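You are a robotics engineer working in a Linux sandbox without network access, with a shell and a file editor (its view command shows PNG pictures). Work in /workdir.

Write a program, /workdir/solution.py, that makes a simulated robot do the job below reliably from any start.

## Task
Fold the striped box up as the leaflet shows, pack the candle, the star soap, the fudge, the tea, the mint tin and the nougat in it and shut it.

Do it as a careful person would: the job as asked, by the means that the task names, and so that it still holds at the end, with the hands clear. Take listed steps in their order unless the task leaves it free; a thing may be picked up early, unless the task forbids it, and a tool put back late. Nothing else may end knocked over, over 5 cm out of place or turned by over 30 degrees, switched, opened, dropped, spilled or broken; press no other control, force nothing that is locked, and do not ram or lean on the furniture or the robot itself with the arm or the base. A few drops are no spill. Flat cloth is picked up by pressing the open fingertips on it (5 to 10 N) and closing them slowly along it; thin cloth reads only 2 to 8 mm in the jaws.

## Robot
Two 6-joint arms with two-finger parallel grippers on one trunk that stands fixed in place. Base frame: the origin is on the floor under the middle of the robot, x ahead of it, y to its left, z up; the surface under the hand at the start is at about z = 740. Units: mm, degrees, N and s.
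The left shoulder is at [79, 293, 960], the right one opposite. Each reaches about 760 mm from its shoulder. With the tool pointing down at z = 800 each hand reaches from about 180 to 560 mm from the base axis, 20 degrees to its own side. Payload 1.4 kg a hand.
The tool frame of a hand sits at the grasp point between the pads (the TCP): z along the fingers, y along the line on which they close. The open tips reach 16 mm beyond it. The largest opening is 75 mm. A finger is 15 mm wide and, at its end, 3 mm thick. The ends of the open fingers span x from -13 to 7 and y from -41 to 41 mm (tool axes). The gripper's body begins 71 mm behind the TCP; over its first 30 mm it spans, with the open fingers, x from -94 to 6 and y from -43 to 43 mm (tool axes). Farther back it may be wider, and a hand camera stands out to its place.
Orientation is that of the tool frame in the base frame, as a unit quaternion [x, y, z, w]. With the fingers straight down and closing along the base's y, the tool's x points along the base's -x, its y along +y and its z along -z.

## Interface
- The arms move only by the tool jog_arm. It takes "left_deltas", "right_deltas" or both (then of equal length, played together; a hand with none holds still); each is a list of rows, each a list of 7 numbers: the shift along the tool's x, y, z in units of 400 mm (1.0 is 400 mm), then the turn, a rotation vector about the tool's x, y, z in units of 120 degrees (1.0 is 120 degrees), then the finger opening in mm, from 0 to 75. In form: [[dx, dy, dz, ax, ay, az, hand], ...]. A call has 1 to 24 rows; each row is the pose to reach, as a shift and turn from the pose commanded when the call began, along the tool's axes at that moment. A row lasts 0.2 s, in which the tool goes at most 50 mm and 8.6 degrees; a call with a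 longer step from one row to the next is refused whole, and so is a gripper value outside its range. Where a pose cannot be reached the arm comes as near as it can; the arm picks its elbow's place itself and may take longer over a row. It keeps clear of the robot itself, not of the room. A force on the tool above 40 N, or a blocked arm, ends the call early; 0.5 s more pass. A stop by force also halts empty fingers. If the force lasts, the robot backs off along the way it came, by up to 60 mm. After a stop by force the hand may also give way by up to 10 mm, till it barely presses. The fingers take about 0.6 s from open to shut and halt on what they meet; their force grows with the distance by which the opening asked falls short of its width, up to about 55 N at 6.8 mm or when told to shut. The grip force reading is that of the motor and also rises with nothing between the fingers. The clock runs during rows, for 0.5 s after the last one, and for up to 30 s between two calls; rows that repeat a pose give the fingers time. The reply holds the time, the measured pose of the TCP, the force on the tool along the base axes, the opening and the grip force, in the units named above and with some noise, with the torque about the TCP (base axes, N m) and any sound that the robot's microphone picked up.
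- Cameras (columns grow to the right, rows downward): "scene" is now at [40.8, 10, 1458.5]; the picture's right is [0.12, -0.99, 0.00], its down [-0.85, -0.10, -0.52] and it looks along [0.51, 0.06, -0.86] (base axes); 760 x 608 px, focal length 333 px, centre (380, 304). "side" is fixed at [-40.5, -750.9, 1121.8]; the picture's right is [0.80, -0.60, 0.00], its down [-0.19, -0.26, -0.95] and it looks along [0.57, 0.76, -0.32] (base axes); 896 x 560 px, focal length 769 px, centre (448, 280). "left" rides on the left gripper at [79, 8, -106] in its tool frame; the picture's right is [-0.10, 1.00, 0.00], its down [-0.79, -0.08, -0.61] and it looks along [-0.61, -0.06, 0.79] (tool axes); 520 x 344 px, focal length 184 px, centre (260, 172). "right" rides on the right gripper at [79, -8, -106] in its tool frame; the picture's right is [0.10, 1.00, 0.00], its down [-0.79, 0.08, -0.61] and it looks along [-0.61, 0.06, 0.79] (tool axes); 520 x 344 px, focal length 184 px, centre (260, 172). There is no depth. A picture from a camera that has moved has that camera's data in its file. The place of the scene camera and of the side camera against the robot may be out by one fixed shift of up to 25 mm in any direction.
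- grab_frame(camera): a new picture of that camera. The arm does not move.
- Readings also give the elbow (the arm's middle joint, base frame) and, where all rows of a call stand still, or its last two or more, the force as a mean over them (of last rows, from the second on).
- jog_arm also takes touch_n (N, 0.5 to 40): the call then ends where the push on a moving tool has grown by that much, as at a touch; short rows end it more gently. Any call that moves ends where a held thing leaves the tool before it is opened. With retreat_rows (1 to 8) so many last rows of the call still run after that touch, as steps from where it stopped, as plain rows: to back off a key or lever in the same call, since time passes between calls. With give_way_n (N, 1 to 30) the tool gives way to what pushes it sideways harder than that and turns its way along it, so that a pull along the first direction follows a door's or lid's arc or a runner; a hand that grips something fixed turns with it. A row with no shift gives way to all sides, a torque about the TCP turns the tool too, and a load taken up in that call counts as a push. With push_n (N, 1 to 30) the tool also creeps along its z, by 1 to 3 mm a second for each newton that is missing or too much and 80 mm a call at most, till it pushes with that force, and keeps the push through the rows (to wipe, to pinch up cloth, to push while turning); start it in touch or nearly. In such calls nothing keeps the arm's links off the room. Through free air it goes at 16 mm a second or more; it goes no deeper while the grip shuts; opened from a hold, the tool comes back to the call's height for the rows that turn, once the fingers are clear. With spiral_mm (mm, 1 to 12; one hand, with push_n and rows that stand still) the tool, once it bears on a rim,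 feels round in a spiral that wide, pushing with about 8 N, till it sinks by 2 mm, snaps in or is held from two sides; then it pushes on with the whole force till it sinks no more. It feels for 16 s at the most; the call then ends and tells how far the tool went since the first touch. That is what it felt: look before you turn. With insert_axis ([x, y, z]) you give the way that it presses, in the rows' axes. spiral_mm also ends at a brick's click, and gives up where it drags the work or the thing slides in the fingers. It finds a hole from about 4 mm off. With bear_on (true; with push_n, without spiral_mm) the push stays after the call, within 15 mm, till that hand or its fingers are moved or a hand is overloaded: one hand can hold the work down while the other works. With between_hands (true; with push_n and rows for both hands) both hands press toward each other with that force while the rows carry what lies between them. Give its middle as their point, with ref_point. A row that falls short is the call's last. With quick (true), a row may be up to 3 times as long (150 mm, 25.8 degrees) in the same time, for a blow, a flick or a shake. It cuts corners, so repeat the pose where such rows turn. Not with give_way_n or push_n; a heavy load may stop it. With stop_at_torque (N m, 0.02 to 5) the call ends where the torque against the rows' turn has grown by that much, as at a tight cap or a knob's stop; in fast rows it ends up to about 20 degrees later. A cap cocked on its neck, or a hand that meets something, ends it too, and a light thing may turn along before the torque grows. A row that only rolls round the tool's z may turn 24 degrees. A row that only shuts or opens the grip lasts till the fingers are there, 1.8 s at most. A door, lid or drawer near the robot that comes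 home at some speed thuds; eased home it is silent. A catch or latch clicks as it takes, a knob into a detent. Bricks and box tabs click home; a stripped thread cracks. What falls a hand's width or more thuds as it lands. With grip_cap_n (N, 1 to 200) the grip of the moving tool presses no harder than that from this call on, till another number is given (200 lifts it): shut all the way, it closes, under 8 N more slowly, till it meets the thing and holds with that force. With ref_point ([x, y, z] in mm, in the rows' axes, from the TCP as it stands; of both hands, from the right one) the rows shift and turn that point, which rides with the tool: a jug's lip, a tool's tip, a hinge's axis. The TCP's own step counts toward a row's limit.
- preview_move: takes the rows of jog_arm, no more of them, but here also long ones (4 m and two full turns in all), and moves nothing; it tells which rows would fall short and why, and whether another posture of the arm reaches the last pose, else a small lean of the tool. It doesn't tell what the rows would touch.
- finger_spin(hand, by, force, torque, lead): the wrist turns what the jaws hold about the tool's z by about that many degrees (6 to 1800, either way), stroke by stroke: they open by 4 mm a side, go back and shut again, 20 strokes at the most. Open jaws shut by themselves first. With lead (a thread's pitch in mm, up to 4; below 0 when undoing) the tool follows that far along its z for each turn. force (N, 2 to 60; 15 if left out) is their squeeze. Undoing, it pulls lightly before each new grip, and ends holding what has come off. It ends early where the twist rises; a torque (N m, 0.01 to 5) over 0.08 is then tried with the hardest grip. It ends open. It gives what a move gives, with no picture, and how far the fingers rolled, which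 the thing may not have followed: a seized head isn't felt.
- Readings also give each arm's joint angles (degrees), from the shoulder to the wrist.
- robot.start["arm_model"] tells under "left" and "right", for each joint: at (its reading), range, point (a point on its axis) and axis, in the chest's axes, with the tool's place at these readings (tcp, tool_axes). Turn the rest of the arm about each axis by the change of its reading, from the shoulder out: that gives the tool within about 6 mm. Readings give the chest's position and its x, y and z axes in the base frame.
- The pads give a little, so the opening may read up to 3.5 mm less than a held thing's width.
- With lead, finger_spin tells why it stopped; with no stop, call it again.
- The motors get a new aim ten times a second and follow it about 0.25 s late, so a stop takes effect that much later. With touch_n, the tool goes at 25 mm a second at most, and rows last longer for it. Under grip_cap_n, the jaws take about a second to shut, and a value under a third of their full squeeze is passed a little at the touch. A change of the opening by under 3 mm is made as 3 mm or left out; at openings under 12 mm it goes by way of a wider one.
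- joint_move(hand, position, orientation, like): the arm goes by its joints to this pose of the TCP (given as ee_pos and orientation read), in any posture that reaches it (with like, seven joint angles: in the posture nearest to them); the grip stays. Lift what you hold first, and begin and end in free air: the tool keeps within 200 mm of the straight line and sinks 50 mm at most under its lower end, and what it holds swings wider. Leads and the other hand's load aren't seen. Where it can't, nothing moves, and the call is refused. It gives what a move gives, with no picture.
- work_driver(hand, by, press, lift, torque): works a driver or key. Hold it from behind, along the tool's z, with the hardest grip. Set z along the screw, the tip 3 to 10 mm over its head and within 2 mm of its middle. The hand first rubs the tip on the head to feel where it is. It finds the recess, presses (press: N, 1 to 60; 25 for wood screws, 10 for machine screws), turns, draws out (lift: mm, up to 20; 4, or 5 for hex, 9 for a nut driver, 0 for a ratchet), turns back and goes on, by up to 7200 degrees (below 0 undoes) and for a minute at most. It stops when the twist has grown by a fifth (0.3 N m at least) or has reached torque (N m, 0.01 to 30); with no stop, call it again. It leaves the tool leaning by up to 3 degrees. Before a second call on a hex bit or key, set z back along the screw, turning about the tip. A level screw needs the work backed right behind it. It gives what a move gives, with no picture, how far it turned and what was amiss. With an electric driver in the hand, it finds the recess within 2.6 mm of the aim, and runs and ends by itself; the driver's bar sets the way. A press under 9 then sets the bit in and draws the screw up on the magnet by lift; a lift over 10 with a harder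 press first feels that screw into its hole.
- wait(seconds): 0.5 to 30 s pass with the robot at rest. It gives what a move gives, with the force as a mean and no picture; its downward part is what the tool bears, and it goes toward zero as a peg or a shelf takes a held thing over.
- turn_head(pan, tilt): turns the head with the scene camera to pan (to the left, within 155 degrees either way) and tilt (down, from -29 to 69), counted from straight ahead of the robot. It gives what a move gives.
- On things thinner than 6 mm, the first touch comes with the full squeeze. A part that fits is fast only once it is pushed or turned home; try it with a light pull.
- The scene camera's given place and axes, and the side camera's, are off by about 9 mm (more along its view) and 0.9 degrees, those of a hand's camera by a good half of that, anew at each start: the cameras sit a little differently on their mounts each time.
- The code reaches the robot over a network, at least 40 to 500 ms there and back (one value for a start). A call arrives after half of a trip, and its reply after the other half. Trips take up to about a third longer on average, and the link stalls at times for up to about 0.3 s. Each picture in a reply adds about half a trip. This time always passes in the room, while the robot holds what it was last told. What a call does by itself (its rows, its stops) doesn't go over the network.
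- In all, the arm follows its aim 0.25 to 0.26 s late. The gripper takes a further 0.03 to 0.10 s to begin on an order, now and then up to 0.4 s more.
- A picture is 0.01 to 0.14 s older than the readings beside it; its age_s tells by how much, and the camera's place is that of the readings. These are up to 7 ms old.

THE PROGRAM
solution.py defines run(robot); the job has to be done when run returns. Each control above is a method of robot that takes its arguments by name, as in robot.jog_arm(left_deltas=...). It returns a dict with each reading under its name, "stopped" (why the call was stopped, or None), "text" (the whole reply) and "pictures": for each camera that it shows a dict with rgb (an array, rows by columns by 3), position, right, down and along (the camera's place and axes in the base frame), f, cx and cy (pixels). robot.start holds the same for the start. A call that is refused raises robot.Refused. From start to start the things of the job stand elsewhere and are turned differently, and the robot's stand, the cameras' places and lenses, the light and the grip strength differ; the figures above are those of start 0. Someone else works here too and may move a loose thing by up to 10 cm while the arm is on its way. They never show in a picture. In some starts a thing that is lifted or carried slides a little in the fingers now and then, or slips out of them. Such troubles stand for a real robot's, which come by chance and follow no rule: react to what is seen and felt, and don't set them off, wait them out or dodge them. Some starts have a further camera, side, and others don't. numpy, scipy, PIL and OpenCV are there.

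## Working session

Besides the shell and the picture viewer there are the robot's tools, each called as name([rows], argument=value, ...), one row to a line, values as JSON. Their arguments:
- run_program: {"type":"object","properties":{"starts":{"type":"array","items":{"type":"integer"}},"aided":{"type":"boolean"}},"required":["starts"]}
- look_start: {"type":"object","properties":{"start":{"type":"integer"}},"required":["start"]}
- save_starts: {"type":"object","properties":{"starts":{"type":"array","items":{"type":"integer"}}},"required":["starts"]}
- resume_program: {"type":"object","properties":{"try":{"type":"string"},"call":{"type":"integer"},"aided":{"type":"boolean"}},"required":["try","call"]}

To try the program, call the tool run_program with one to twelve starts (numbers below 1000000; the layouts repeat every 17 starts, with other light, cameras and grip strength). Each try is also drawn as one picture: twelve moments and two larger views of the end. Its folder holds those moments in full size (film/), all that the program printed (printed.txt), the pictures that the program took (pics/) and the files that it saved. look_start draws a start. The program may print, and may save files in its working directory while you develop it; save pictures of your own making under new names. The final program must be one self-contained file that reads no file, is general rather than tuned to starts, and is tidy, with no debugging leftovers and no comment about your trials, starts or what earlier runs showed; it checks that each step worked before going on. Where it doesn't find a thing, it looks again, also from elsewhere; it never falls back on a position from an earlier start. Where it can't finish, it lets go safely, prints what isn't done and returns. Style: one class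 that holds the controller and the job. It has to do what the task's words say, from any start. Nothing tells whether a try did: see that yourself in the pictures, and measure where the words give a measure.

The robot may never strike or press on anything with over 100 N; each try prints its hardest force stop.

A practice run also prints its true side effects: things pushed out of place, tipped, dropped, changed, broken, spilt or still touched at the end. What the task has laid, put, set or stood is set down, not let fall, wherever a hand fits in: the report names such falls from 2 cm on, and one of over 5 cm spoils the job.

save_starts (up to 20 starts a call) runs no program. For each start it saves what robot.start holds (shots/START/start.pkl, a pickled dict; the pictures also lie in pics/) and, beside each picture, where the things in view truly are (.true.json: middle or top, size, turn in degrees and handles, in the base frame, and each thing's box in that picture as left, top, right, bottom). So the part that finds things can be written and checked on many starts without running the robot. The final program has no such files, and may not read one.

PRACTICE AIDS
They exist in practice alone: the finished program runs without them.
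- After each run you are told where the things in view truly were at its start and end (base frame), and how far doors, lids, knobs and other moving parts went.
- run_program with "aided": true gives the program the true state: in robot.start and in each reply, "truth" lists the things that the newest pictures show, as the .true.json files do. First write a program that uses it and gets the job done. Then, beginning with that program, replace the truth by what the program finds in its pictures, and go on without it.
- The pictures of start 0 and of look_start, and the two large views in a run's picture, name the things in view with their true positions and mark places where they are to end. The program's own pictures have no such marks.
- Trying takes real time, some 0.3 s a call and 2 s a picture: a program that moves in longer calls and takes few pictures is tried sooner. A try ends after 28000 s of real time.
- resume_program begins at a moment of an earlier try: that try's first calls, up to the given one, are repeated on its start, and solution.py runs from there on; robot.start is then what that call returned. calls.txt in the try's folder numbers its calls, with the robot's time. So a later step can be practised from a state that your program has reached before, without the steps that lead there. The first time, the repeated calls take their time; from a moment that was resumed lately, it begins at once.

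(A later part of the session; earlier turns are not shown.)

```bash
cd /workdir; sed -n '1,/DONE prepare/p' runs/073_start32/log.txt | sed -E 's/ +/ /g; s/\[ /[/g' | cut -c1-170; for d in runs/073*; do echo $d $(grep -c route $d/log.txt) $(grep -c sliding $d/log.txt); grep -E "route|sliding" $d/log.txt | sed -n '1,/^[0-9]\{3\}/p' | sed -E 's/ +/ /g; s/\[ /[/g' | grep -B1 sliding | sed -E 's/.*route/R/; s/.*sliding.* e /e /; s/w 0.0 [0-9.]+//' | cut -c1-70 | tr '\n' '|' | cut -c1-700; echo; done
```

```text
21 70s calibrated 5 of 6 [1.1 -0.6] [0.8 -0. -0.5 0.9 0.5 -1.2] [0.9 -1.7 0.6 -1.9 3.5 2. ]
21 70s route [262. -309.5] 173.4 [322. -309.5] 173.4 n 179 slack 31.6 toll 1.0 7
26 85s sliding tip [-42.7 49.8 3.7] e [-12.9 3.2 -0. ] F [2. -0. 1.] w 0.0 44.9 [267 -249 0 y173 t0]
27 87s sliding tip [-54.5 45.8 2.6] e [5.1 2.7 -0.1] F [5. 2. 9.] w 0.0 45.4 [274 -247 0 y173 t0]
60 227s calibrated 9 of 10 [0.6 -0.3] [1.2 -0.8 0.5 0.9 0.5 -1.3] [2.2 -1.5 0.8 -2.3 3.8 2.8]
60 227s DONE prepare the work [274 -247 0 y173 t0]
runs/073_start17 11 6
R [501.6 -199.8] 168.1 [401.6 -289.8] 168.1 n 215 slack 30.0 toll 144.|e [3.9 0.1 -2.7] F [-1. -10. 19.]  [513 -157 0 y168 t0]|e [6.9 -2.3 -2.8] F [2. -8. 17.]  [511 -183 0 y168 t0]|R [479.6 -246.1] 167.7 [389.6 -276.1] 167.7 n 248 slack 28.3 toll 45.7|e [-2.4 -1.4 -2.6] F [-1. -8. 20.]  [494 -224 0 y165 t0]|e [-5.5 -5.3 -4. ] F [-9. -2. 24.]  [474 -225 0 y165 t0]|e [-4.9 -2.8 -4.5] F [-9. -2. 21.]  [443 -226 0 y165 t0]|e [-0.2 -0.3 -4.6] F [-7. -1. 18.]  [418 -227 0 y164 t0]|

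runs/073_start19 8 6
R [484.8 -167.1] 165.8 [404.8 -257.1] 165.8 n 152 slack 30.0 toll 106.|e [6. 3.2 -4.7] F [8. -3. 15.]  [522 -128 0 y168 t0]|e [6.6 3.6 -4.7] F [-0. -8. 18.]  [525 -155 0 y167 t0]|e [-6.4 0.8 -5.6] F [-5. -5. 17.]  [514 -168 0 y166 t0]|e [-0.5 -1.1 -4. ] F [-8. -2. 15.]  [480 -169 0 y166 t0]|e [-6.4 -2.9 -3.4] F [-7. -2. 19.]  [457 -169 0 y165 t0]|e [-8.4 0.6 -3.5] F [-4. -6. 19.]  [438 -189 0 y165 t0]|

runs/073_start23 6 0

runs/073_start24 11 3
R [392.7 -308.5] 140.2 [402.7 -298.5] 140.2 n 169 slack 20.0 toll 1.0 |e [3.4 -1. -0.8] F [2. 4. 5.]  [452 -240 0 y142 t0]|

runs/073_start26 7 0

runs/073_start27 1 4
R [397.8 -138.8] -157.3 [387.8 -248.8] -157.3 n 359 slack 30.0 toll 10|e [3.5 -1.6 -3.4] F [-5. -7. 19.]  [390 -105 0 y-157 t0]|e [4.2 -1.2 -2.5] F [-4. -5. 18.]  [388 -135 0 y-157 t0]|e [5.8 2.5 -2.2] F [-4. -5. 16.]  [387 -169 0 y-157 t0]|e [-0.3 2.1 -1.6] F [-5. -5. 18.]  [385 -186 0 y-157 t0]|

runs/073_start28 7 3
R [469.8 -196.9] -148.7 [409.8 -246.9] -148.7 n 250 slack 30.0 toll 7.|e [-14. 7.2 -0.6] F [-6. -1. 15.]  [439 -156 0 y-150 t0]|e [-6.6 2.6 -1.3] F [-6. 0. 12.]  [400 -185 0 y-150 t0]|e [-4.9 1.9 -1.6] F [-6. 0. 10.]  [388 -195 0 y-150 t0]|

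runs/073_start29 9 2
R [329.2 -251.2] 171.8 [379.2 -251.2] 171.8 n 368 slack 40.0 toll 1.0 |e [-4.4 -0.5 -1.2] F [4. 1. 4.]  [367 -190 0 y172 t0]|e [-4.4 -0.8 -0.2] F [4. 1. 4.]  [381 -190 0 y172 t0]|

runs/073_start30 8 2
R [317.7 -160.8] 170.3 [317.7 -210.8] 170.3 n 281 slack 28.3 toll 1.0 |e [1.5 2.6 -0.9] F [-0. -4. 6.]  [332 -141 0 y168 t0]|e [1.7 0.3 -0.6] F [-1. -4. 8.]  [332 -158 0 y167 t0]|

runs/073_start31 13 3
R [331.8 -192.2] 141.8 [381.8 -252.2] 141.8 n 339 slack 30.0 toll 42.6|e [11.5 7.5 -1.9] F [3. -5. 16.]  [348 -172 0 y140 t0]|e [-3.4 11.5 -1.3] F [4. 1. 9.]  [380 -195 0 y140 t0]|e [-1.4 8.5 -0.5] F [6. 1. 12.]  [400 -210 0 y140 t0]|

runs/073_start32 3 4
R [262. -309.5] 173.4 [322. -309.5] 173.4 n 179 slack 31.6 toll 1.0 7|e [-12.9 3.2 -0. ] F [2. -0. 1.]  [267 -249 0 y173 t0]|e [5.1 2.7 -0.1] F [5. 2. 9.]  [274 -247 0 y173 t0]|

runs/073_start33 10 4
R [321.8 -158.2] 167.4 [381.8 -258.2] 167.4 n 299 slack 30.0 toll 105.|e [1.6 -0.2 -2.4] F [1. -7. 16.]  [325 -125 0 y167 t0]|e [3. -1.6 -2.5] F [-0. -8. 19.]  [324 -152 0 y167 t0]|e [3.5 -5.5 -2.3] F [7. -0. 15.]  [349 -160 0 y167 t0]|e [1.1 4.1 -1.3] F [5. -3. 11.]  [378 -198 0 y167 t0]|
```

```bash
cd /workdir; sed -n '/DONE raise the front/,/DONE roll/p' runs/073_start31/log.txt | sed -E 's/ +/ /g; s/\[ /[/g; s/ (n|f)(fe|be|s)=[-0-9]+//g' | cut -c1-150; for d in runs/073* runs/071*; do echo $d $(sed -n '/DONE raise the front/,/DONE roll/p' $d/log.txt | grep -E "route|pressing" | sed -E 's/ +/ /g; s/\[ /[/g' | sed -E 's/.*route \[[^]]*\] [-0-9.]+ (\[[^]]*\] [-0-9.]+ n [0-9]+).*/R \1/; s/.*pressing.* e (\[[^]]*\]) F (\[[^]]*\]).*top=([0-9]+).* (y[-0-9]+).*/P\1 \2 t\3 \4/' | head -5| cut -c1-60 | tr '\n' '|'); done
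```

```text
343 765s DONE raise the front wall front=32 inner=41 [363 -188 0 y176 t0]
346 770s see right 0.91 84 [1.3 -0.2 0.4] 0.2
366 802s # ['stopped in row 1 (left hand): the held thing left the tool; the commanded pose is now the measured one']
367 803s # ['stopped (left hand): the held thing left the tool; the commanded pose is now the measured one']
370 807s squeezed tip [48.2 -68.5 28. ] e [-0.8 1.5 -0.2] F [-0. 1. 1.] w 6.2 8.2 front=90 top=52 inner=126 [363 -188 0 y176 t0]
372 809s route [369.7 -249.3] 176.8 [369.7 -249.3] 156.8 n 1835 slack 30.0 toll 1.0 3
380 828s pressing tip [-59.5 -50.6 30.5] e [-0. 14.2 -20.9] F [-0. -1. 0.] w 0.0 39.7 front=90 top=55 inner=124 [385 -188 0 y158 t0]
381 830s opened tip [50.9 -72. 25.8] e [1.9 -2. -2.4] F [-1. 1. -1.] w 10.1 1.0 front=90 top=49 inner=123 [386 -187 1 y157 t0]
382 832s lock 0 tip [50.6 -71.3 26.5] e [1.7 -1.3 -1.7] F [0. -0. 0.] w 5.9 6.9 front=90 top=54 inner=125 [386 -190 2 y157 t0]
383 834s lock 0 tip [51.4 -71.3 26. ] e [2.4 -1.3 -2.1] F [-2. 1. -0.] w 5.3 52.1 front=90 top=54 inner=125 [385 -189 1 y157 t0]
384 835s pressing tip [-60. -47.8 27.6] e [-0.5 17. -23.8] F [0. 1. 1.] w 0.0 39.4 front=90 top=54 inner=125 [385 -189 1 y157 t0]
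385 838s opened tip [48.8 -69.9 28.9] e [-0.2 0.1 0.8] F [1. -1. 0.] w 12.3 1.1 front=90 top=45 inner=121 [388 -190 0 y157 t0]
386 840s lock 0 tip [48.7 -70.3 28.9] e [-0.3 -0.3 0.7] F [-1. 1. 1.] w 5.9 7.0 front=90 top=54 inner=125 [388 -192 0 y157 t0]
387 842s lock 0 tip [49.1 -69.9 28.9] e [0.1 0.1 0.7] F [-3. 2. 3.] w 5.0 52.3 front=90 top=54 inner=125 [388 -192 0 y157 t0]
389 845s route [369.7 -249.3] 156.8 [379.7 -129.3] 176.8 n 201 slack 15.0 toll 1.0 13
397 867s pressing tip [-40.7 -49. 31.1] e [4. 13.8 -20.3] F [-1. -0. 1.] w 0.0 39.9 front=90 top=54 inner=126 [377 -65 0 y177 t0]
398 869s opened tip [47.8 -71.1 28.1] e [-1.2 -1.1 -0.1] F [1. -1. 1.] w 10.4 0.9 front=90 top=48 inner=123 [377 -64 0 y177 t0]
399 871s lock 0 tip [48.5 -70.6 28.2] e [-0.5 -0.6 -0. ] F [1. -1. -0.] w 5.9 6.2 front=90 top=54 inner=125 [377 -65 0 y177 t0]
400 873s lock 0 tip [48.6 -70.7 28.2] e [-0.4 -0.7 -0. ] F [1. -1. -0.] w 5.3 48.3 front=90 top=54 inner=125 [376 -65 0 y177 t0]
401 874s pressing tip [-35.7 -43.6 25. ] e [9.1 19.2 -26.4] F [2. 2. -0.] w 0.0 40.2 front=90 top=54 inner=125 [376 -65 0 y177 t0]
402 880s opened tip [48.9 -70.5 28.2] e [-0.1 -0.6 -0. ] F [0. -0. 0.] w 14.3 1.6 front=90 top=45 inner=118 [376 -62 0 y177 t0]
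403 883s lock 0 tip [49. -70.4 28.2] e [-0. -0.5 -0. ] F [0. -0. -0.] w 5.9 8.3 front=90 top=54 inner=125 [376 -65 0 y177 t0]
404 885s lock 0 tip [48.4 -70.3 28.3] e [-0.5 -0.3 0.2] F [1. -1. -0.] w 5.0 52.2 front=90 top=54 inner=126 [376 -66 1 y177 t0]
406 888s route [379.7 -129.3] 176.8 [349.7 -139.3] 106.8 n 411 slack 25.0 toll 1.0 8
414 917s pressing tip [-41.8 -59.6 43.8] e [-2.3 9.4 -7.5] F [0. 3. 27.] w 0.0 40.0 front=90 top=54 inner=125 [403 -121 0 y108 t0]
415 919s opened tip [50.8 -70.5 27.7] e [1.8 -0.6 -0.5] F [-1. -1. -0.] w 10.4 1.5 front=90 top=53 inner=118 [404 -122 3 y107 t1]
416 921s lock 0 tip [49.7 -70.4 28.3] e [0.8 -0.4 0.2] F [0. -0. -1.] w 5.9 8.1 front=90 top=55 inner=125 [403 -124 4 y108 t0]
417 923s lock 0 tip [49.7 -70.6 28.4] e [0.7 -0.6 0.2] F [1. 1. -1.] w 5.3 52.1 front=90 top=55 inner=125 [403 -124 4 y108 t0]
418 924s pressing tip [-54.8 -36.7 22.7] e [-15.3 32.3 -28.6] F [1. -1. 1.] w 0.0 40.3 front=90 top=55 inner=125 [403 -124 4 y108 t0]
419 927s opened tip [49.9 -70.3 28.3] e [0.9 -0.3 0.2] F [-2. -2. -0.] w 14.3 0.7 front=90 top=48 inner=116 [405 -123 0 y107 t0]
420 929s lock 0 tip [48.9 -70.5 29.6] e [-0. -0.6 1.5] F [-0. -0. 0.] w 5.9 4.9 front=90 top=54 inner=125 [404 -125 1 y108 t0]
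421 931s lock 0 tip [48.9 -70.6 29.5] e [-0. -0.7 1.4] F [0. -0. 0.] w 5.3 48.3 front=90 top=54 inner=125 [403 -125 1 y108 t0]
423 934s TROUBLE the front wall didn't lock front=90 top=54 inner=125 [403 -125 1 y108 t0]
433 950s see scene 0.96 225 [-4.6 -4.8 0.1] 1.5 front 90>52~3(52) top 90>46~9(32) inner 90>65~10(75)
435 958s see right 0.98 145 [1. 3. 0.4] 0.6 front 52>48~3(52) top 46>33~11(32) inner 65>74~11(75)
435 958s route [353.5 -144.3] 108.9 [333.5 -144.3] 148.9 n 1095 slack 25.0 toll 1.0 5
438 982s pinched tip [94.1 2.3 37.2] e [0.6 -1.2 1.5] F [0. -1. 1.] w 1.4 33.0 front=52 top=32 inner=75 [402 -122 0 y108 t0]
443 989s see right 0.92 94 [-1.5 -3. 0.9] -0.1
445 994s see right 0.95 92 [-3.2 -2.3 -0. ] -0.8
459 1019s squeezed tip [53.2 -70.5 29.5] e [-0.1 1.9 0.7] F [0. 1. 0.] w 5.6 12.0 front=90 top=54 inner=125 [362 -90 0 y148 t0]
465 1030s pressing tip [-57.1 -59.6 47.4] e [2.4 6.7 -3.9] F [0. -0. 27.] w 0.0 38.9 front=90 top=63 inner=117 [363 -90 1 y148 t1]
466 1032s opened tip [53.6 -71.6 29.7] e [0.3 0.8 0.9] F [0. -0. -1.] w 9.8 0.0 front=90 top=75 inner=102 [363 -89 1 y148 t1]
467 1034s # ['heard: click, click']
467 1034s lock 2 tip [53.7 -71.4 29.6] e [0.4 1. 0.8] F [1. -0. -0.] w 6.4 8.3 front=90 top=90 inner=90 [363 -89 0 y148 t0]
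468 1036s lock 2 tip [53.6 -72.1 29.6] e [0.3 0.3 0.9] F [2. -0. -0.] w 5.9 52.0 front=90 top=90 inner=90 [363 -89 0 y148 t0]
477 1051s see scene 0.87 100 [-0.4 -2.7 -0.1] 0.4 nbe -4>-4~15(-3) fbe -4>-2~3(-3)
479 1057s see right 0.98 136 [-1.1 0.6 0.4] -0.4 nbe -4>-29~24(-3) fbe -2>-2~6(-3)
479 1057s DONE roll and lock the inner wall front=90 top=89 inner=90 [363 -89 0 y148 t0]
runs/073_start17 P[3.7 3.3 -3.3] [-0. -0. 29.] t60 y165|
runs/073_start19 P[3. 2.1 -3.5] [-0. 1. 26.] t89 y-173|
runs/073_start23 R [305.1 -239.6] 138.5 n 502|R [268.5 -228.3] 118.9 n 13|R [248.2 -187. ] 99.3 n 644|P[-10.8 26.8 -14.7] [0. 0. 1.] t55 y102|P[-13.7 31.8 -17.6] [1. 1. 1.] t53 y101|
runs/073_start24 R [349. -300.3] 156.7 n 147|P[5.7 4.8 -3.3] [0. -1. 28.] t56 y160|
runs/073_start26 P[2.1 1.5 -2.1] [-3. 0. 28.] t80 y-178|
runs/073_start27
runs/073_start28 P[2. 1.5 -2.3] [1. 2. 28.] t56 y-173|P[2.6 3.4 -5.4] [-3. -1. 29.] t74 y-174|P[1.9 10.3 -18.4] [-2. 0. 5.] t75 y-173|P[1. 11.4 -21.3] [1. 1. 4.] t71 y-173|P[2.4 3.2 -1.9] [-3. 1. 27.] t64 y-172|
runs/073_start29 P[3.3 3.8 -3. ] [-1. 2. 27.] t59 y175|P[0.4 13.6 -21.2] [1. -0. 3.] t54 y175|P[0.1 10.8 -17. ] [-1. -0. 1.] t54 y175|P[-0. 12.7 -20.2] [3. 2. 2.] t54 y175|R [385.1 -211.5] -175.9 n 191|
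runs/073_start30 P[3.8 4. -2.7] [-0. -1. 28.] t56 y170|P[5. 4.7 -6.7] [1. -0. 29.] t75 y170|
runs/073_start31 R [369.7 -249.3] 156.8 n 1835|P[-0. 14.2 -20.9] [-0. -1. 0.] t55 y158|P[-0.5 17. -23.8] [0. 1. 1.] t54 y157|R [379.7 -129.3] 176.8 n 201|P[4. 13.8 -20.3] [-1. -0. 1.] t54 y177|
runs/073_start32
runs/073_start33 R [366.1 -256.1] 160.3 n 837|P[2.2 4.2 -2.9] [1. -0. 26.] t90 y160|
runs/071_start0
runs/071_start13 R [314.9 -115.1] 148.0 n 1048|P[-2.7 22.2 -24.1] [1. 3. 1.] t54 y147|P[-3.8 26.9 -28.4] [-0. -0. 0.] t54 y147|P[-3.4 21.7 -22.9] [-0. 2. -0.] t54 y147|P[-4.1 25.7 -26.6] [-1. 1. 1.] t54 y147|
runs/071_start15 R [313.2 -287.1] 146.0 n 315|
runs/071_start2 P[3.9 1.9 -2.5] [0. 0. 25.] t56 y-177|P[4.7 2.1 -5.3] [0. -1. 28.] t75 y-177|
runs/071_start4 P[5.2 1.8 -2.7] [-2. -0. 29.] t55 y177|P[5.7 2.9 -4.9] [-2. -1. 30.] t75 y177|
runs/071_start5 P[4.6 0.5 -2.1] [1. 0. 29.] t56 y-177|
runs/071_start6 P[3.8 3.1 -1.8] [-1. -1. 29.] t59 y167|P[5.2 2.9 -4.5] [-2. 0. 29.] t75 y167|P[3.3 4.4 -3.5] [0. 0. 27.] t96 y167|P[4.8 4.6 -5.6] [-2. 1. 29.] t96 y167|P[-1.5 12.8 -16.1] [1. 1. 1.] t96 y167|
runs/071_start7 R [344.6 -270.9] 150.7 n 255|P[-0.1 14.3 -17.2] [1. 1. 2.] t54 y155|P[-0.5 17.7 -21.6] [0. -0. 2.] t54 y155|P[0.3 15.7 -18.5] [-2. -1. 0.] t54 y155|P[-1.5 17.6 -20.8] [-0. -0. 1.] t54 y155|
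runs/071_start8 P[2.7 1.7 -1.9] [-3. 1. 26.] t74 y-176|
runs/071_start9 R [382.9 -254.5] 171.4 n 1299|P[3.5 1.7 -2. ] [-2. -1. 28.] t56 y172|P[4.6 4.2 -5.4] [-2. 0. 29.] t75 y172|P[3.7 1.4 -2.4] [-2. -1. 27.] t75 y172|P[3.3 2.8 -3.3] [-2. -1. 25.] t96 y172|
```

```bash
cd /workdir; cat dev/tr.py; python dev/tr.py 073_start31 376 380 | cut -c1-200;  python dev/tr.py 073_start31 393 397| cut -c1-200; python dev/tr.py 073_start31 461 465| cut -c1-200; echo;  python dev/tr.py 073_start23 428 432| cut -c1-200
```

```text
# trace of both fingertips in the true box frame (own frame tied at the first call): tr.py RUN lo hi
import sys; sys.path.insert(0,'/workdir/dev')
from dev2 import *
from pack import *
np.set_printoptions(precision=0,suppress=True,linewidth=200)
log,ex=load(sys.argv[1]); b=Pack.__new__(Pack); b.__dict__.update(ex); lo,hi=map(int,sys.argv[2:4]); last={}
for e in log:
    if lo<=e['n']<=hi:
        b.state=e['state']; B=e['box']; t=e['tb']
        ch={SH(k):round(v) for k,v in e['ang'].items() if abs(v-last.get(k,999))>1.5 and last}; last={**e['ang'],**{k:v for k,v in last.items() if SH(k) not in ch}}
        print(e['n'],e['name'][:4],*[f"{h[0].upper()} {apply(inv(B),b.tip(h))} F{B[:3,:3].T@b.force(h)} w{b.state[h+'_width']:.0f}" for h in HANDS],np.array(t['centre'][:2]),t['yaw'],'own',B[:2,3],round(heading(B[:3,0])),ch)
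376 jog_ L [ 52. -73.  26.] F[-1.  0.  8.] w6 R [  3. 357. 222.] F[-1.  0. -1.] w0 [ 385. -188.] 158.0 own [ 393. -194.] 157 {}
377 jog_ L [ 52. -72.  25.] F[-0.  0.  8.] w6 R [-58. -63.  80.] F[4. 2. 0.] w0 [ 385. -188.] 158.0 own [ 393. -194.] 157 {}
378 jog_ L [ 52. -72.  25.] F[0. 0. 8.] w6 R [-60. -64.  63.] F[0. 0. 0.] w0 [ 385. -188.] 158.0 own [ 393. -194.] 157 {}
379 jog_ L [ 52. -72.  25.] F[ 0. -0.  8.] w6 R [-59. -54.  36.] F[0. 1. 1.] w0 [ 385. -188.] 158.0 own [ 393. -194.] 157 {}
380 jog_ L [ 52. -72.  25.] F[ 0. -1.  8.] w6 R [-60. -51.  30.] F[-0. -1.  0.] w0 [ 385. -188.] 158.0 own [ 393. -194.] 157 {}
393 jog_ L [ 45. -71.  29.] F[-1. -1.  8.] w5 R [106. 458. 224.] F[-2.  1.  0.] w0 [383. -65.] 177.0 own [383. -69.] 177 {}
394 jog_ L [ 45. -71.  29.] F[-1. -3.  8.] w5 R [-44. -63.  82.] F[4. 3. 0.] w0 [383. -65.] 177.0 own [383. -69.] 177 {}
395 jog_ L [ 45. -71.  29.] F[-0. -1.  7.] w5 R [-44. -63.  63.] F[0. 0. 1.] w0 [382. -65.] 177.0 own [383. -69.] 177 {}
396 jog_ L [ 48. -71.  28.] F[-0. -1.  8.] w5 R [-41. -52.  35.] F[-1. -0.  2.] w0 [378. -65.] 177.0 own [383. -69.] 177 {}
397 jog_ L [ 48. -71.  28.] F[ 0. -0.  9.] w5 R [-41. -49.  31.] F[-1. -0.  1.] w0 [377. -65.] 177.0 own [383. -69.] 177 {}
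461 jog_ L [ 53. -71.  30.] F[-2.  1. -0.] w6 R [39. 18. 80.] F[ 0. -0. -2.] w0 [362. -90.] 148.0 own [371. -92.] 148 {}
462 jog_ L [ 53. -71.  30.] F[-1.  1.  1.] w6 R [-59. -67.  80.] F[-0. -1.  0.] w0 [363. -90.] 148.0 own [371. -92.] 148 {'fs': 90}
463 jog_ L [ 53. -71.  30.] F[-1.  1.  0.] w6 R [-58. -66.  64.] F[0. 0. 0.] w0 [363. -90.] 148.0 own [371. -92.] 148 {}
464 jog_ L [ 53. -71.  29.] F[-1.  0.  0.] w6 R [-58. -61.  51.] F[-0.  1. 24.] w0 [363. -90.] 148.0 own [371. -92.] 148 {'top': 58, 'inner': 122}
465 jog_ L [ 53. -71.  29.] F[-2.  0.  0.] w6 R [-57. -60.  47.] F[ 0. -0. 27.] w0 [363. -90.] 148.0 own [371. -92.] 148 {'top': 63, 'inner': 117}

428 jog_ L [ 49. -68.  29.] F[-3. -1. 11.] w6 R [-328.  110.  224.] F[ 2.  1. -1.] w0 [ 315. -174.] 102.0 own [ 307. -177.] 99 {}
429 jog_ L [ 49. -68.  29.] F[-0.  0. 10.] w6 R [-60. -62.  80.] F[-0.  1.  1.] w0 [ 315. -174.] 102.0 own [ 307. -177.] 99 {}
430 jog_ L [ 49. -68.  29.] F[-1. -0. 10.] w6 R [-60. -61.  62.] F[-0. -1.  2.] w0 [ 315. -174.] 102.0 own [ 307. -177.] 99 {}
431 jog_ L [ 49. -68.  29.] F[-1. -0. 10.] w6 R [-68. -43.  40.] F[-0.  0.  1.] w0 [ 315. -174.] 102.0 own [ 307. -177.] 99 {}
432 jog_ L [ 49. -68.  29.] F[-1. -0. 10.] w6 R [-70. -36.  37.] F[0. 0. 1.] w0 [ 315. -174.] 102.0 own [ 307. -177.] 99 {}
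```

```bash
cd /workdir; f() { sed -E 's/ +/ /g; s/\[ /[/g; s/ (n|f)(fe|be|s)=[-0-9]+//g' | cut -c1-${1:-150}; }; sed -n '/DONE raise the front/,/DONE roll/p' runs/073_start29/log.txt | f | grep -v -E "opened|lock 0" ; python dev/tr.py 073_start29 468 474 | cut -c1-160; echo; sed -n '/DONE crease the far/,/DONE set the box/p' runs/073_start29/log.txt | f; echo; sed -n '/DONE raise the front/,/DONE roll/p' runs/073_start28/log.txt | f 120
```

```text
412 937s DONE raise the front wall front=32 top=3 inner=38 [385 -189 0 y175 t0]
415 942s see right 0.89 74 [0.8 1.1 0.3] 0.3
434 972s # ['stopped in row 1 (left hand): the held thing left the tool; the commanded pose is now the measured one']
439 980s squeezed tip [48.5 -66.8 32.5] e [-0.4 -0.3 0.6] F [0. -0. -0.] w 5.8 14.9 front=90 top=52 inner=126 [385 -190 0 y175 t0]
445 992s pressing tip [-56.3 -59.2 48.3] e [3.3 3.8 -3. ] F [-1. 2. 27.] w 0.0 41.8 front=90 top=59 inner=121 [385 -190 1 y175 t1]
449 999s pressing tip [-59.1 -49.4 30.1] e [0.4 13.6 -21.2] F [1. -0. 3.] w 0.0 40.6 front=90 top=54 inner=125 [386 -189 1 y175 t1]
458 1014s pressing tip [-45.4 -49.8 34.3] e [0.1 10.8 -17. ] F [-1. -0. 1.] w 0.0 41.3 front=90 top=54 inner=125 [387 -189 1 y175 t1]
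462 1023s pressing tip [-45.5 -47.8 31.1] e [-0. 12.7 -20.2] F [3. 2. 2.] w 0.0 41.1 front=90 top=54 inner=125 [387 -190 1 y175 t1]
467 1032s route [365.1 -251.5] 174.1 [385.1 -211.5] -175.9 n 191 slack 15.0 toll 1.0 5
474 1052s # ['stopped in row 3 (right hand): the force on the tool passed its limit at 49 N (the readings are from after the stop) (hand on the other 
476 1054s TROUBLE stopped in row 3 (right hand): the force on the tool passed its limit at 49 N (the readings are from after the stop) (hand on the ot
486 1073s see scene 1.00 267 [1.9 -1.4 -0.4] 1.1 front 90>51~2(52) top 90>31~7(32) inner 90>77~8(77)
488 1078s see right 0.96 204 [-0.2 -0.4 -0.1] -0.1 front 51>52~3(52) top 31>31~9(32) inner 77>76~9(77)
490 1082s see right 1.00 99 [-0.5 -0.2 -0. ] 0.3
505 1111s squeezed tip [51.3 -67.6 29.2] e [-0.5 4.1 0.3] F [2. -2. 0.] w 5.8 13.9 front=90 top=53 inner=126 [392 -148 0 y-174 t0]
511 1122s pressing tip [-55.9 -63.3 50.1] e [3.6 1.5 -1.3] F [-2. -2. 29.] w 0.0 43.1 front=90 top=56 inner=123 [391 -146 1 y-174 t1]
513 1126s # ['heard: click, click']
513 1126s lock 2 tip [51.5 -70.3 28.7] e [-0.2 1.4 -0.2] F [-0. 1. 0.] w 6.5 9.9 front=90 top=88 inner=92 [391 -145 0 y-175 t0]
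514 1129s lock 2 tip [51.8 -70.1 28.6] e [0.1 1.6 -0.3] F [1. -2. 0.] w 6.1 33.2 front=90 top=89 inner=92 [391 -145 0 y-175 t0]
523 1145s see scene 0.98 155 [2.8 -3.2 -0.2] 0.1 nbe -3>-3~15(-1) fbe -4>-1~3(-1)
525 1150s see right 0.94 166 [-2.5 -0.5 -0.1] -0.7 nbe -3>22~24(-1) fbe -1>-1~7(-1)
525 1150s DONE roll and lock the inner wall front=90 top=87 inner=92 [391 -145 0 y-174 t0]
468 jog_ L [ 49. -67.  33.] F[ 2. -2. -0.] w5 R [-46. -46.  83.] F[-1. -1. -1.] w0 [ 387. -189.] 175.0 own [ 371. -192.] 174 {}
469 jog_ L [ 49. -67.  33.] F[ 0. -1. -0.] w5 R [ 88. 339. 223.] F[-0. -1. -0.] w0 [ 387. -189.] 175.0 own [ 371. -192.] 174 {}
470 jog_ L [ 51. -97.  33.] F[-1.  0. -1.] w5 R [ 88. 339. 224.] F[-0. -1. -2.] w0 [ 401. -151.] -175.0 own [ 371. -192.] 174 {}
471 jog_ L [ 46. -66.  31.] F[-2.  3.  9.] w5 R [158. 358. 224.] F[ 0.  0. -1.] w0 [ 401. -151.] -175.0 own [ 381. -152.] -176 {}
472 jog_ L [ 47. -66.  31.] F[-2.  2.  9.] w5 R [-38. -65.  79.] F[1. 1. 0.] w0 [ 401. -150.] -175.0 own [ 381. -152.] -176 {}
473 jog_ L [ 47. -66.  31.] F[-1. -2.  7.] w5 R [-36. -68.  74.] F[-2.  2. 24.] w0 [ 401. -150.] -175.0 own [ 381. -152.] -176 {}
474 jog_ L [ 48. -66.  30.] F[-0.  4.  1.] w5 R [-37. -69.  69.] F[-2.  1.  2.] w0 [ 398. -150.] -175.0 own [ 381. -152.] -176 {}

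597 1358s DONE crease the far wing front=90 top=85 inner=95 lid=3 nw=88 fw=88 [405 -96 27 y135 t23]
597 1358s TROUBLE there is no place for the box where the hands can work on it front=90 top=85 inner=95 lid=3 nw=88 fw=88 [405 -96 27 y135 t23]
608 1379s see scene 0.88 113 [-4.1 6.4 -0.2] -0.5 back 34>29~1(31) flap 0>2~5(-1)
610 1386s see right 0.97 117 [0.4 -5.2 -0. ] -0.3 back 29>29~1(31) flap 0>-1~4(-1)
614 1401s pinched tip [59.4 -67.1 22. ] e [1.2 -0.1 -0.6] F [1. 0. 1.] w 5.8 30.4 front=90 top=84 inner=97 back=31 nw=88 fw=88 [407 -100 0 y135 t0]
614 1401s route [352.3 -146.1] 134.9 [362.3 -166.1] 154.9 n 217 slack 15.0 toll 1.0 3
619 1417s pinched tip [29. 253.8 108.4] e [0.5 1.4 -0.5] F [-0. 1. -0.] w 0.7 58.8 front=90 top=84 inner=97 back=31 nw=88 fw=88 [402 -109 0 y155 t0]
621 1424s twisted flap tip [32. 221.3 55.5] e [3.5 -3.4 -2.1] F [-1. 1. 1.] w 0.7 59.1 front=90 top=84 inner=97 back=31 flap=137 nw=88 fw=88 [400 -110
624 1430s DONE crease the flap front=90 top=84 inner=97 back=31 flap=78 nw=88 fw=88 [401 -110 0 y155 t0]
624 1430s route [362.3 -166.1] 154.9 [372.3 -156.1] 174.9 n 82 slack 15.0 toll 1.0 3
632 1446s see scene 0.92 210 [-2.1 -1.4 0.1] 0.1
632 1446s DONE set the box down front=90 top=82 inner=97 back=31 flap=78 nw=88 fw=88 [394 -96 0 y175 t0]

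364 725s DONE raise the front wall front=33 inner=40 [413 -166 0 y-173 t0]
367 729s see right 0.93 93 [1.5 -1.2 0.2] 0.5
385 752s # ['stopped in row 1 (left hand): the held thing left the tool; the commanded pose is now the measured one']
390 758s squeezed tip [49. -67.1 29.4] e [-0.8 -0.4 0.5] F [0. 0. 1.] w 5.9 12.8 top=51 front=90 inner=127 [413 -166 0 y
396 766s pressing tip [-57.6 -61.8 49. ] e [2. 1.5 -2.3] F [1. 2. 28.] w 0.0 41.3 top=56 front=90 inner=124 [413 -166 2 
397 768s opened tip [49.4 -66.9 29.3] e [-0.5 -0.1 0.4] F [1. -2. -0.] w 9.6 0.9 top=79 front=89 inner=94 [413 -165 0 y-
398 769s lock 0 tip [48.3 -67.3 29.2] e [-1.6 -0.5 0.3] F [2. -5. -0.] w 8.1 25.1 top=76 front=90 inner=98 [413 -165 0 y
399 771s lock 0 tip [49.2 -67.1 29.3] e [-0.6 -0.3 0.4] F [-1. 2. 1.] w 7.4 37.5 top=75 front=90 inner=101 [413 -165 0 y
400 772s pressing tip [-56.9 -59.9 45.9] e [2.6 3.4 -5.4] F [-3. -1. 29.] w 0.0 41.4 top=74 front=90 inner=101 [413 -165
401 774s opened tip [49.2 -67.2 29.4] e [-0.7 -0.4 0.5] F [1. -3. 0.] w 14.4 0.1 top=76 front=89 inner=100 [413 -165 0 y
402 776s lock 0 tip [50. -66.9 30.1] e [0.2 -0.2 1.2] F [1. -2. 1.] w 7.4 7.5 top=74 front=90 inner=103 [413 -165 0 y-17
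403 778s lock 0 tip [49.7 -67.6 30. ] e [-0.1 -0.8 1.1] F [-1. 1. 2.] w 6.3 31.0 top=74 front=90 inner=104 [413 -165 0 y
409 784s pressing tip [-43.6 -50.5 32.9] e [1.9 10.3 -18.4] F [-2. 0. 5.] w 0.0 41.9 top=75 front=90 inner=105 [413 -165
410 785s opened tip [49.4 -67.9 30.3] e [-0.5 -1.1 1.4] F [1. -2. 1.] w 10.4 1.4 top=65 front=89 inner=106 [413 -164 0 y
411 787s lock 0 tip [49.4 -68.3 30.3] e [-0.4 -1.6 1.3] F [0. 0. 1.] w 6.3 10.6 top=71 front=90 inner=109 [414 -165 1 y-
412 789s lock 0 tip [49.3 -68.3 30.2] e [-0.5 -1.6 1.2] F [1. -2. 1.] w 5.9 32.7 top=71 front=90 inner=109 [414 -165 1 y
413 790s pressing tip [-44.5 -49.4 30. ] e [1. 11.4 -21.3] F [1. 1. 4.] w 0.0 41.7 top=71 front=90 inner=109 [414 -164 1
414 791s opened tip [49.6 -67.4 30.1] e [-0.2 -0.6 1.2] F [2. -4. 1.] w 14.1 1.6 top=60 front=89 inner=104 [414 -162 0 y
415 794s lock 0 tip [48.5 -68.7 30. ] e [-1.4 -1.9 1.1] F [-0. 1. 2.] w 6.3 6.9 top=63 front=90 inner=117 [415 -163 1 y-
416 795s lock 0 tip [49. -68.5 30. ] e [-0.8 -1.7 1. ] F [1. -3. 1.] w 5.5 29.8 top=63 front=90 inner=117 [415 -163 1 y-
422 802s pressing tip [-37.1 -64.2 49.4] e [2.4 3.2 -1.9] F [-3. 1. 27.] w 0.0 41.5 top=64 front=90 inner=116 [415 -163 
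423 803s # ['heard: click, click']
423 803s opened tip [49.6 -67.8 29.6] e [-0.3 -1. 0.6] F [1. -3. 1.] w 9.2 0.0 top=96 front=90 inner=84 [415 -163 1 y-17
424 805s lock 2 tip [49.3 -68.7 29.8] e [-0.6 -1.9 0.9] F [0. -1. 1.] w 6.3 19.4 top=96 front=90 inner=84 [415 -163 1 y-
425 807s lock 2 tip [48.5 -68.7 29.8] e [-1.3 -2. 0.9] F [1. -3. 1.] w 5.9 32.9 top=96 front=90 inner=84 [415 -163 1 y-1
434 821s see scene 0.99 152 [-3. -1.9 -0.2] 0.9 nbe -10>-5~15(-1) fbe -4>-1~3(-0)
436 825s see right 0.96 170 [-0.3 0.1 -0.3] -0.3 nbe -5>20~24(-1) fbe -1>-1~6(-0)
436 825s DONE roll and lock the inner wall top=95 front=90 inner=84 [415 -163 0 y-173 t0]
```

```bash
cd /workdir; f() { sed -E 's/ +/ /g; s/\[ /[/g; s/ (n|f)(fe|be|s)=[-0-9]+//g; s/ (front|top|inner)=[-0-9]+//g' | cut -c1-${1:-150}; }; sed -n '/DONE raise the back/,$p' runs/073_start33/log.txt | f | head -24; python dev/tr.py 073_start33 495 502 | cut -c1-170;  for d in runs/073*; do echo $d $(sed -n '/DONE raise the back/,/DONE crease the far/p' $d/log.txt | grep -E "see right" | f | sed -E 's/^[0-9]+ [0-9]+s see right//' | head -3| tr '\n' '|'); done
```

```text
482 926s DONE raise the back wall [393 -120 1 y169 t0]
482 926s route [390.3 -171.1] 170.0 [394.5 -139.7] 160.0 n 85 slack 14.1 toll 1.0 3
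488 942s see right 0.98 153 [-0.3 3.2 -6.5] 0.3
490 946s pinched tip [121.6 196.7 85.4] e [1. 1.3 -1.3] F [0. -0. 0.] w 1.4 28.5 [405 -97 29 y159 t25]
492 954s twisted near wing tip [57.9 187.7 98.6] e [-0.2 0.6 0.2] F [2. 1. 1.] w 1.2 27.9 flap=-5 lid=4 nw=154 [406 -97 28 y160 t24]
495 958s DONE crease the near wing nw=86 [406 -97 28 y159 t24]
495 958s route [392.1 -144.9] 159.9 [289.9 -135.5] 139.9 n 307 slack 25.0 toll 1.0 12
500 972s see right 0.68 112 [-4.4 11.3 -4.4] 1.9
502 977s pinched tip [-120.1 198.7 82.8] e [0.5 -0. 1.2] F [0. 0. -0.] w 0.0 21.7 nw=86 [323 -89 26 y140 t22]
502 977s TROUBLE the right hand didn't get the card nw=86 [323 -89 26 y140 t22]
513 992s see scene 0.99 193 [-17.5 -30.9 -0.3] -1.5 back 34>46~0(47) fw 0>1~2(0)
515 998s see right 0.98 105 [-0.8 -1.8 -0.3] -0.1 back 46>45~1(46) fw 1>-1~3(0)
519 1010s pinched tip [57.8 -66.4 23.4] e [-0.4 0.6 0.9] F [1. -0. 1.] w 6.1 25.8 back=46 nw=86 [343 -95 0 y140 t0]
519 1010s route [311.2 -132.9] 140.2 [280.5 -145. ] 130.2 n 455 slack 25.0 toll 27.0 6
523 1020s see right 0.77 154 [2.2 4.5 -4.1] -2.2
525 1025s pinched tip [-120.9 174.2 110.5] e [-0.3 0.1 -1. ] F [0. -0. -0.] w 0.0 32.8 back=46 nw=86 [317 -116 28 y130 t24]
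525 1025s TROUBLE the right hand didn't get the card back=46 nw=86 [317 -116 28 y130 t24]
535 1039s see scene 0.92 176 [-12.4 -18.1 -0.1] 1.1 back 40>51~0(51) fw -1>0~2(0)
537 1046s see right 0.95 101 [-1.8 -3.6 -0.3] -0.4 back 51>50~1(51) fw 0>0~4(0)
541 1059s pinched tip [57.6 -67.7 22.7] e [-0.6 -0.7 0.1] F [-0. -0. 1.] w 6.0 26.2 back=50 nw=86 [343 -118 0 y129 t0]
541 1059s route [304.2 -150.1] 129.8 [294.8 -144. ] 119.8 n 288 slack 26.9 toll 1.0 3
545 1069s see right 0.53 120 [0.2 -3.4 2.3] -0.6
547 1074s pinched tip [-119.6 163.2 120. ] e [1. -1.1 -0.1] F [0. 0. -0.] w 0.0 0.7 back=50 nw=86 [335 -122 28 y119 t24]
547 1074s TROUBLE the right hand didn't get the card back=50 nw=86 [335 -122 28 y119 t24]
495 jog_ L [  4. -74.  27.] F[1. 2. 6.] w6 R [ 83. 196. 135.] F[ 1. -2. -1.] w20 [406. -97.] 159.0 own [410. -94.] 160 {}
496 jog_ L [  4. -74.  27.] F[1. 2. 6.] w6 R [  7. 497. -10.] F[-1.  1.  2.] w20 [406. -97.] 159.0 own [410. -94.] 160 {}
497 jog_ L [ 55. -38.  23.] F[ 3. -1.  1.] w6 R [  8. 497. -10.] F[ 0.  0. -0.] w20 [325. -97.] 140.0 own [410. -94.] 160 {}
498 jog_ L [  8. -79.  27.] F[-5.  0.  3.] w6 R [-216.  421.   18.] F[-0.  0.  0.] w20 [324. -89.] 140.0 own [325. -94.] 140 {}
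499 jog_ L [  8. -79.  27.] F[-2.  0.  2.] w6 R [-130.  225.   98.] F[-3.  1.  0.] w40 [324. -89.] 140.0 own [325. -94.] 140 {}
500 grab L [  8. -79.  27.] F[-2.  0.  2.] w6 R [-130.  225.   98.] F[-3.  1.  0.] w40 [324. -89.] 140.0 own [325. -94.] 140 {}
501 jog_ L [  2. -96.  16.] F[-3. -0.  2.] w6 R [-120.  199.   82.] F[-2.  0. -1.] w40 [323. -89.] 140.0 own [ 315. -101.] 142 {}
502 jog_ L [  2. -96.  16.] F[-2.  0.  2.] w6 R [-120.  199.   83.] F[ 0.  0. -0.] w0 [323. -89.] 140.0 own [ 315. -101.] 142 {}
runs/073_start17 0.93 122 [-1.8 -1.2 2.1] 0.4| 0.63 178 [0.9 4.8 -1.4] -0.4|
runs/073_start19 0.98 125 [-3.5 -2.6 5.3] 0.1| 0.87 186 [5.3 5. -3.6] -0.1|
runs/073_start23
runs/073_start24 0.97 123 [-4. -1.1 -3.5] 1.3| 0.68 171 [-0.1 0.5 0.8] 0.5|
runs/073_start26 0.71 197 [12.7 14.8 -5.6] -1.8| 0.95 101 [-2.6 0.8 -0.2] 0.3 back 29>28~1(25) nw 3>3~7(-0)| 0.86 143 [8.9 4.5 -4.5] -2.0|
runs/073_start27
runs/073_start28 1.00 132 [-6.5 -2.4 -0.5] 0.9| 0.76 177 [7.1 5. -2.7] -0.9|
runs/073_start29 0.96 142 [0. -4.8 0.8] 0.3| 0.87 188 [5.4 -0.9 -2. ] -0.4|
runs/073_start30 0.97 173 [-1.2 -1.8 4.7] 0.2| 0.79 177 [2.3 -0.7 -4.9] -0.7|
runs/073_start31 1.00 162 [-0.3 1.3 -3.5] 1.3| 0.93 164 [-0.1 -3. -3.7] 0.8|
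runs/073_start32
runs/073_start33 0.98 153 [-0.3 3.2 -6.5] 0.3| 0.68 112 [-4.4 11.3 -4.4] 1.9| 0.98 105 [-0.8 -1.8 -0.3] -0.1 back 46>45~1(46) fw 1>-1~3(0)|
```

```bash
cd /workdir; f() { sed -E 's/ +/ /g; s/\[ /[/g; s/ (n|f)(fe|s)=[-0-9]+//g; s/ (front|top|inner)=[-0-9]+//g' | cut -c1-${1:-150}; }; sed -n '/DONE roll/,/DONE raise the back/p' runs/073_start26/log.txt | f | head -44; python dev/tr.py 073_start26 451 460 | cut -c1-170
```

```text
434 827s DONE roll and lock the inner wall fbe=-2 [387 -178 0 y-178 t0]
439 842s pinched tip [-93.1 109.7 38.4] e [0.3 0.2 -0.3] F [-0. -0. 1.] w 0.8 57.3 fbe=-2 [386 -178 0 y-178 t0]
441 853s twisted far back ear tip [-74.9 29.9 38.6] e [-1.8 0.7 -0.5] F [3. 0. 0.] w 0.8 56.8 fbe=152 [391 -179 0 y-179 t0]
446 860s see right 1.00 141 [-3.4 1.1 0.1] -1.1
448 862s DONE fold the far back ear fbe=84 [392 -179 0 y-179 t0]
453 876s pinched tip [106.6 97.9 38.7] e [-1.3 -0.7 0.3] F [-0. 1. 2.] w 0.8 60.0 nbe=-6 back=2 fbe=84 [415 -208 3 y160 t2]
454 883s # ['stopped in row 24 (right hand): the held thing left the tool; the commanded pose is now the measured one']
458 891s twisted near back ear tip [76. 35.7 38.8] e [-0.2 0.3 -0.2] F [1. 1. 0.] w 0.0 46.0 nbe=-5 fbe=84 [403 -170 0 y175 t0]
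458 891s TROUBLE the near back ear slipped from the fingers nbe=-5 fbe=84 [403 -170 0 y175 t0]
467 903s see scene 0.96 193 [-10.6 -7.7 -0.4] -5.8 nbe 32>60~15(-5)
469 908s see right 0.96 157 [-2.5 1.6 -0.2] -0.5 nbe 60>60~24(-5)
474 921s pinched tip [60.7 84.6 39.6] e [-0.4 -0.2 0.3] F [0. -0. 0.] w 0.0 45.5 nbe=-5 fbe=84 [403 -172 0 y175 t0]
474 921s TROUBLE the right hand didn't get the card nbe=-5 fbe=84 [403 -172 0 y175 t0]
483 934s see scene 0.95 191 [1.9 -0.3 -0.5] 0.3 nbe 60>60~15(-5)
485 938s see right 0.92 150 [-2.3 1.8 -0.2] -0.4 nbe 60>60~24(-5)
490 951s pinched tip [61.1 84.7 39.6] e [0. -0.1 0.3] F [0. -0. 0.] w 0.0 0.1 nbe=-5 fbe=84 [402 -173 0 y175 t0]
490 951s TROUBLE the right hand didn't get the card nbe=-5 fbe=84 [402 -173 0 y175 t0]
499 964s see scene 0.94 190 [2.1 -0.2 -0.6] 0.2 nbe 60>60~15(-5)
501 969s see right 0.93 156 [-0. 1.1 -0.1] -0.1 nbe 60>36~24(-5)
506 983s pinched tip [71.4 96.6 38.7] e [0.3 0.6 -0.4] F [1. 0. 0.] w 0.8 0.0 nbe=-6 fbe=84 [394 -173 0 y174 t0]
508 990s twisted near back ear tip [76.9 35.8 38.1] e [0.8 0.3 -0.9] F [-2. -1. -1.] w 0.8 0.0 nbe=-6 fbe=84 [394 -173 0 y174 t0]
513 996s see right 0.94 157 [8.1 -0.8 -0.4] -0.9
515 998s DONE fold the near back ear nbe=-6 fbe=84 [394 -173 0 y174 t0]
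519 1009s pinched tip [58.3 -66.8 22.5] e [0.1 0.2 -0.1] F [0. -0. 1.] w 5.9 30.1 nbe=-6 fbe=84 [394 -175 0 y174 t0]
526 1024s pinched tip [-26.6 277.8 0.6] e [0.3 -0.4 -0.2] F [-0. 0. -0.] w 1.4 25.4 nbe=-6 fbe=84 [395 -159 44 y173 t39]
529 1037s upright tip [-26.5 57.1 211.4] e [0.4 2.2 2.4] F [2. 2. -0.] w 1.4 25.6 nbe=-6 flap=-4 lid=22 fbe=84 [396 -173 2 y173 t1]
533 1046s DONE raise the back wall nbe=-6 lid=7 fbe=84 [395 -174 1 y173 t0]
451 jog_ L [-67. -73.  23.] F[ 3. -2.  1.] w0 R [108.  98.  74.] F[ 2. -0. -1.] w40 [ 392. -179.] -179.0 own [ 390. -180.] -179 {}
452 jog_ L [-67. -73.  23.] F[ 3. -2.  1.] w0 R [107.  98.  39.] F[0. 1. 2.] w40 [ 392. -177.] 180.0 own [ 390. -180.] -179 {}
453 jog_ L [-67. -73.  23.] F[ 3. -2.  1.] w0 R [107.  98.  39.] F[-0.  1.  2.] w1 [ 415. -208.] 160.0 own [ 390. -180.] -179 {'nbe': -6, 'back': 2}
454 jog_ L [-66. -76.  21.] F[ 1. -0. -0.] w0 R [56. 71. 39.] F[ 0.  1. -0.] w0 [ 413. -170.] 177.0 own [ 390. -180.] -179 {'back': 0}
455 join L [-67. -74.  22.] F[ 6. -4.  2.] w0 R [56. 71. 39.] F[ 0. -0. -0.] w0 [ 413. -172.] 177.0 own [ 390. -180.] -179 {}
456 join L [-67. -74.  23.] F[ 4. -3.  1.] w0 R [56. 71. 39.] F[-1.  1.  0.] w0 [ 414. -172.] 177.0 own [ 390. -180.] -179 {}
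457 jog_ L [-67. -74.  23.] F[ 4. -2.  1.] w0 R [76. 36. 39.] F[ 0.  0. -0.] w0 [ 403. -170.] 175.0 own [ 390. -180.] -179 {}
458 jog_ L [-67. -74.  23.] F[ 3. -2.  0.] w0 R [76. 36. 39.] F[1. 1. 0.] w0 [ 403. -170.] 175.0 own [ 390. -180.] -179 {}
459 jog_ L [-67. -74.  23.] F[ 4. -2.  1.] w0 R [77. 36. 68.] F[-0.  0. -2.] w0 [ 403. -170.] 175.0 own [ 390. -180.] -179 {}
460 jog_ L [-67. -74.  23.] F[ 3. -2.  0.] w0 R [ 77.  36. 112.] F[ 0.  0. -2.] w0 [ 403. -170.] 175.0 own [ 390. -180.] -179 {}
```

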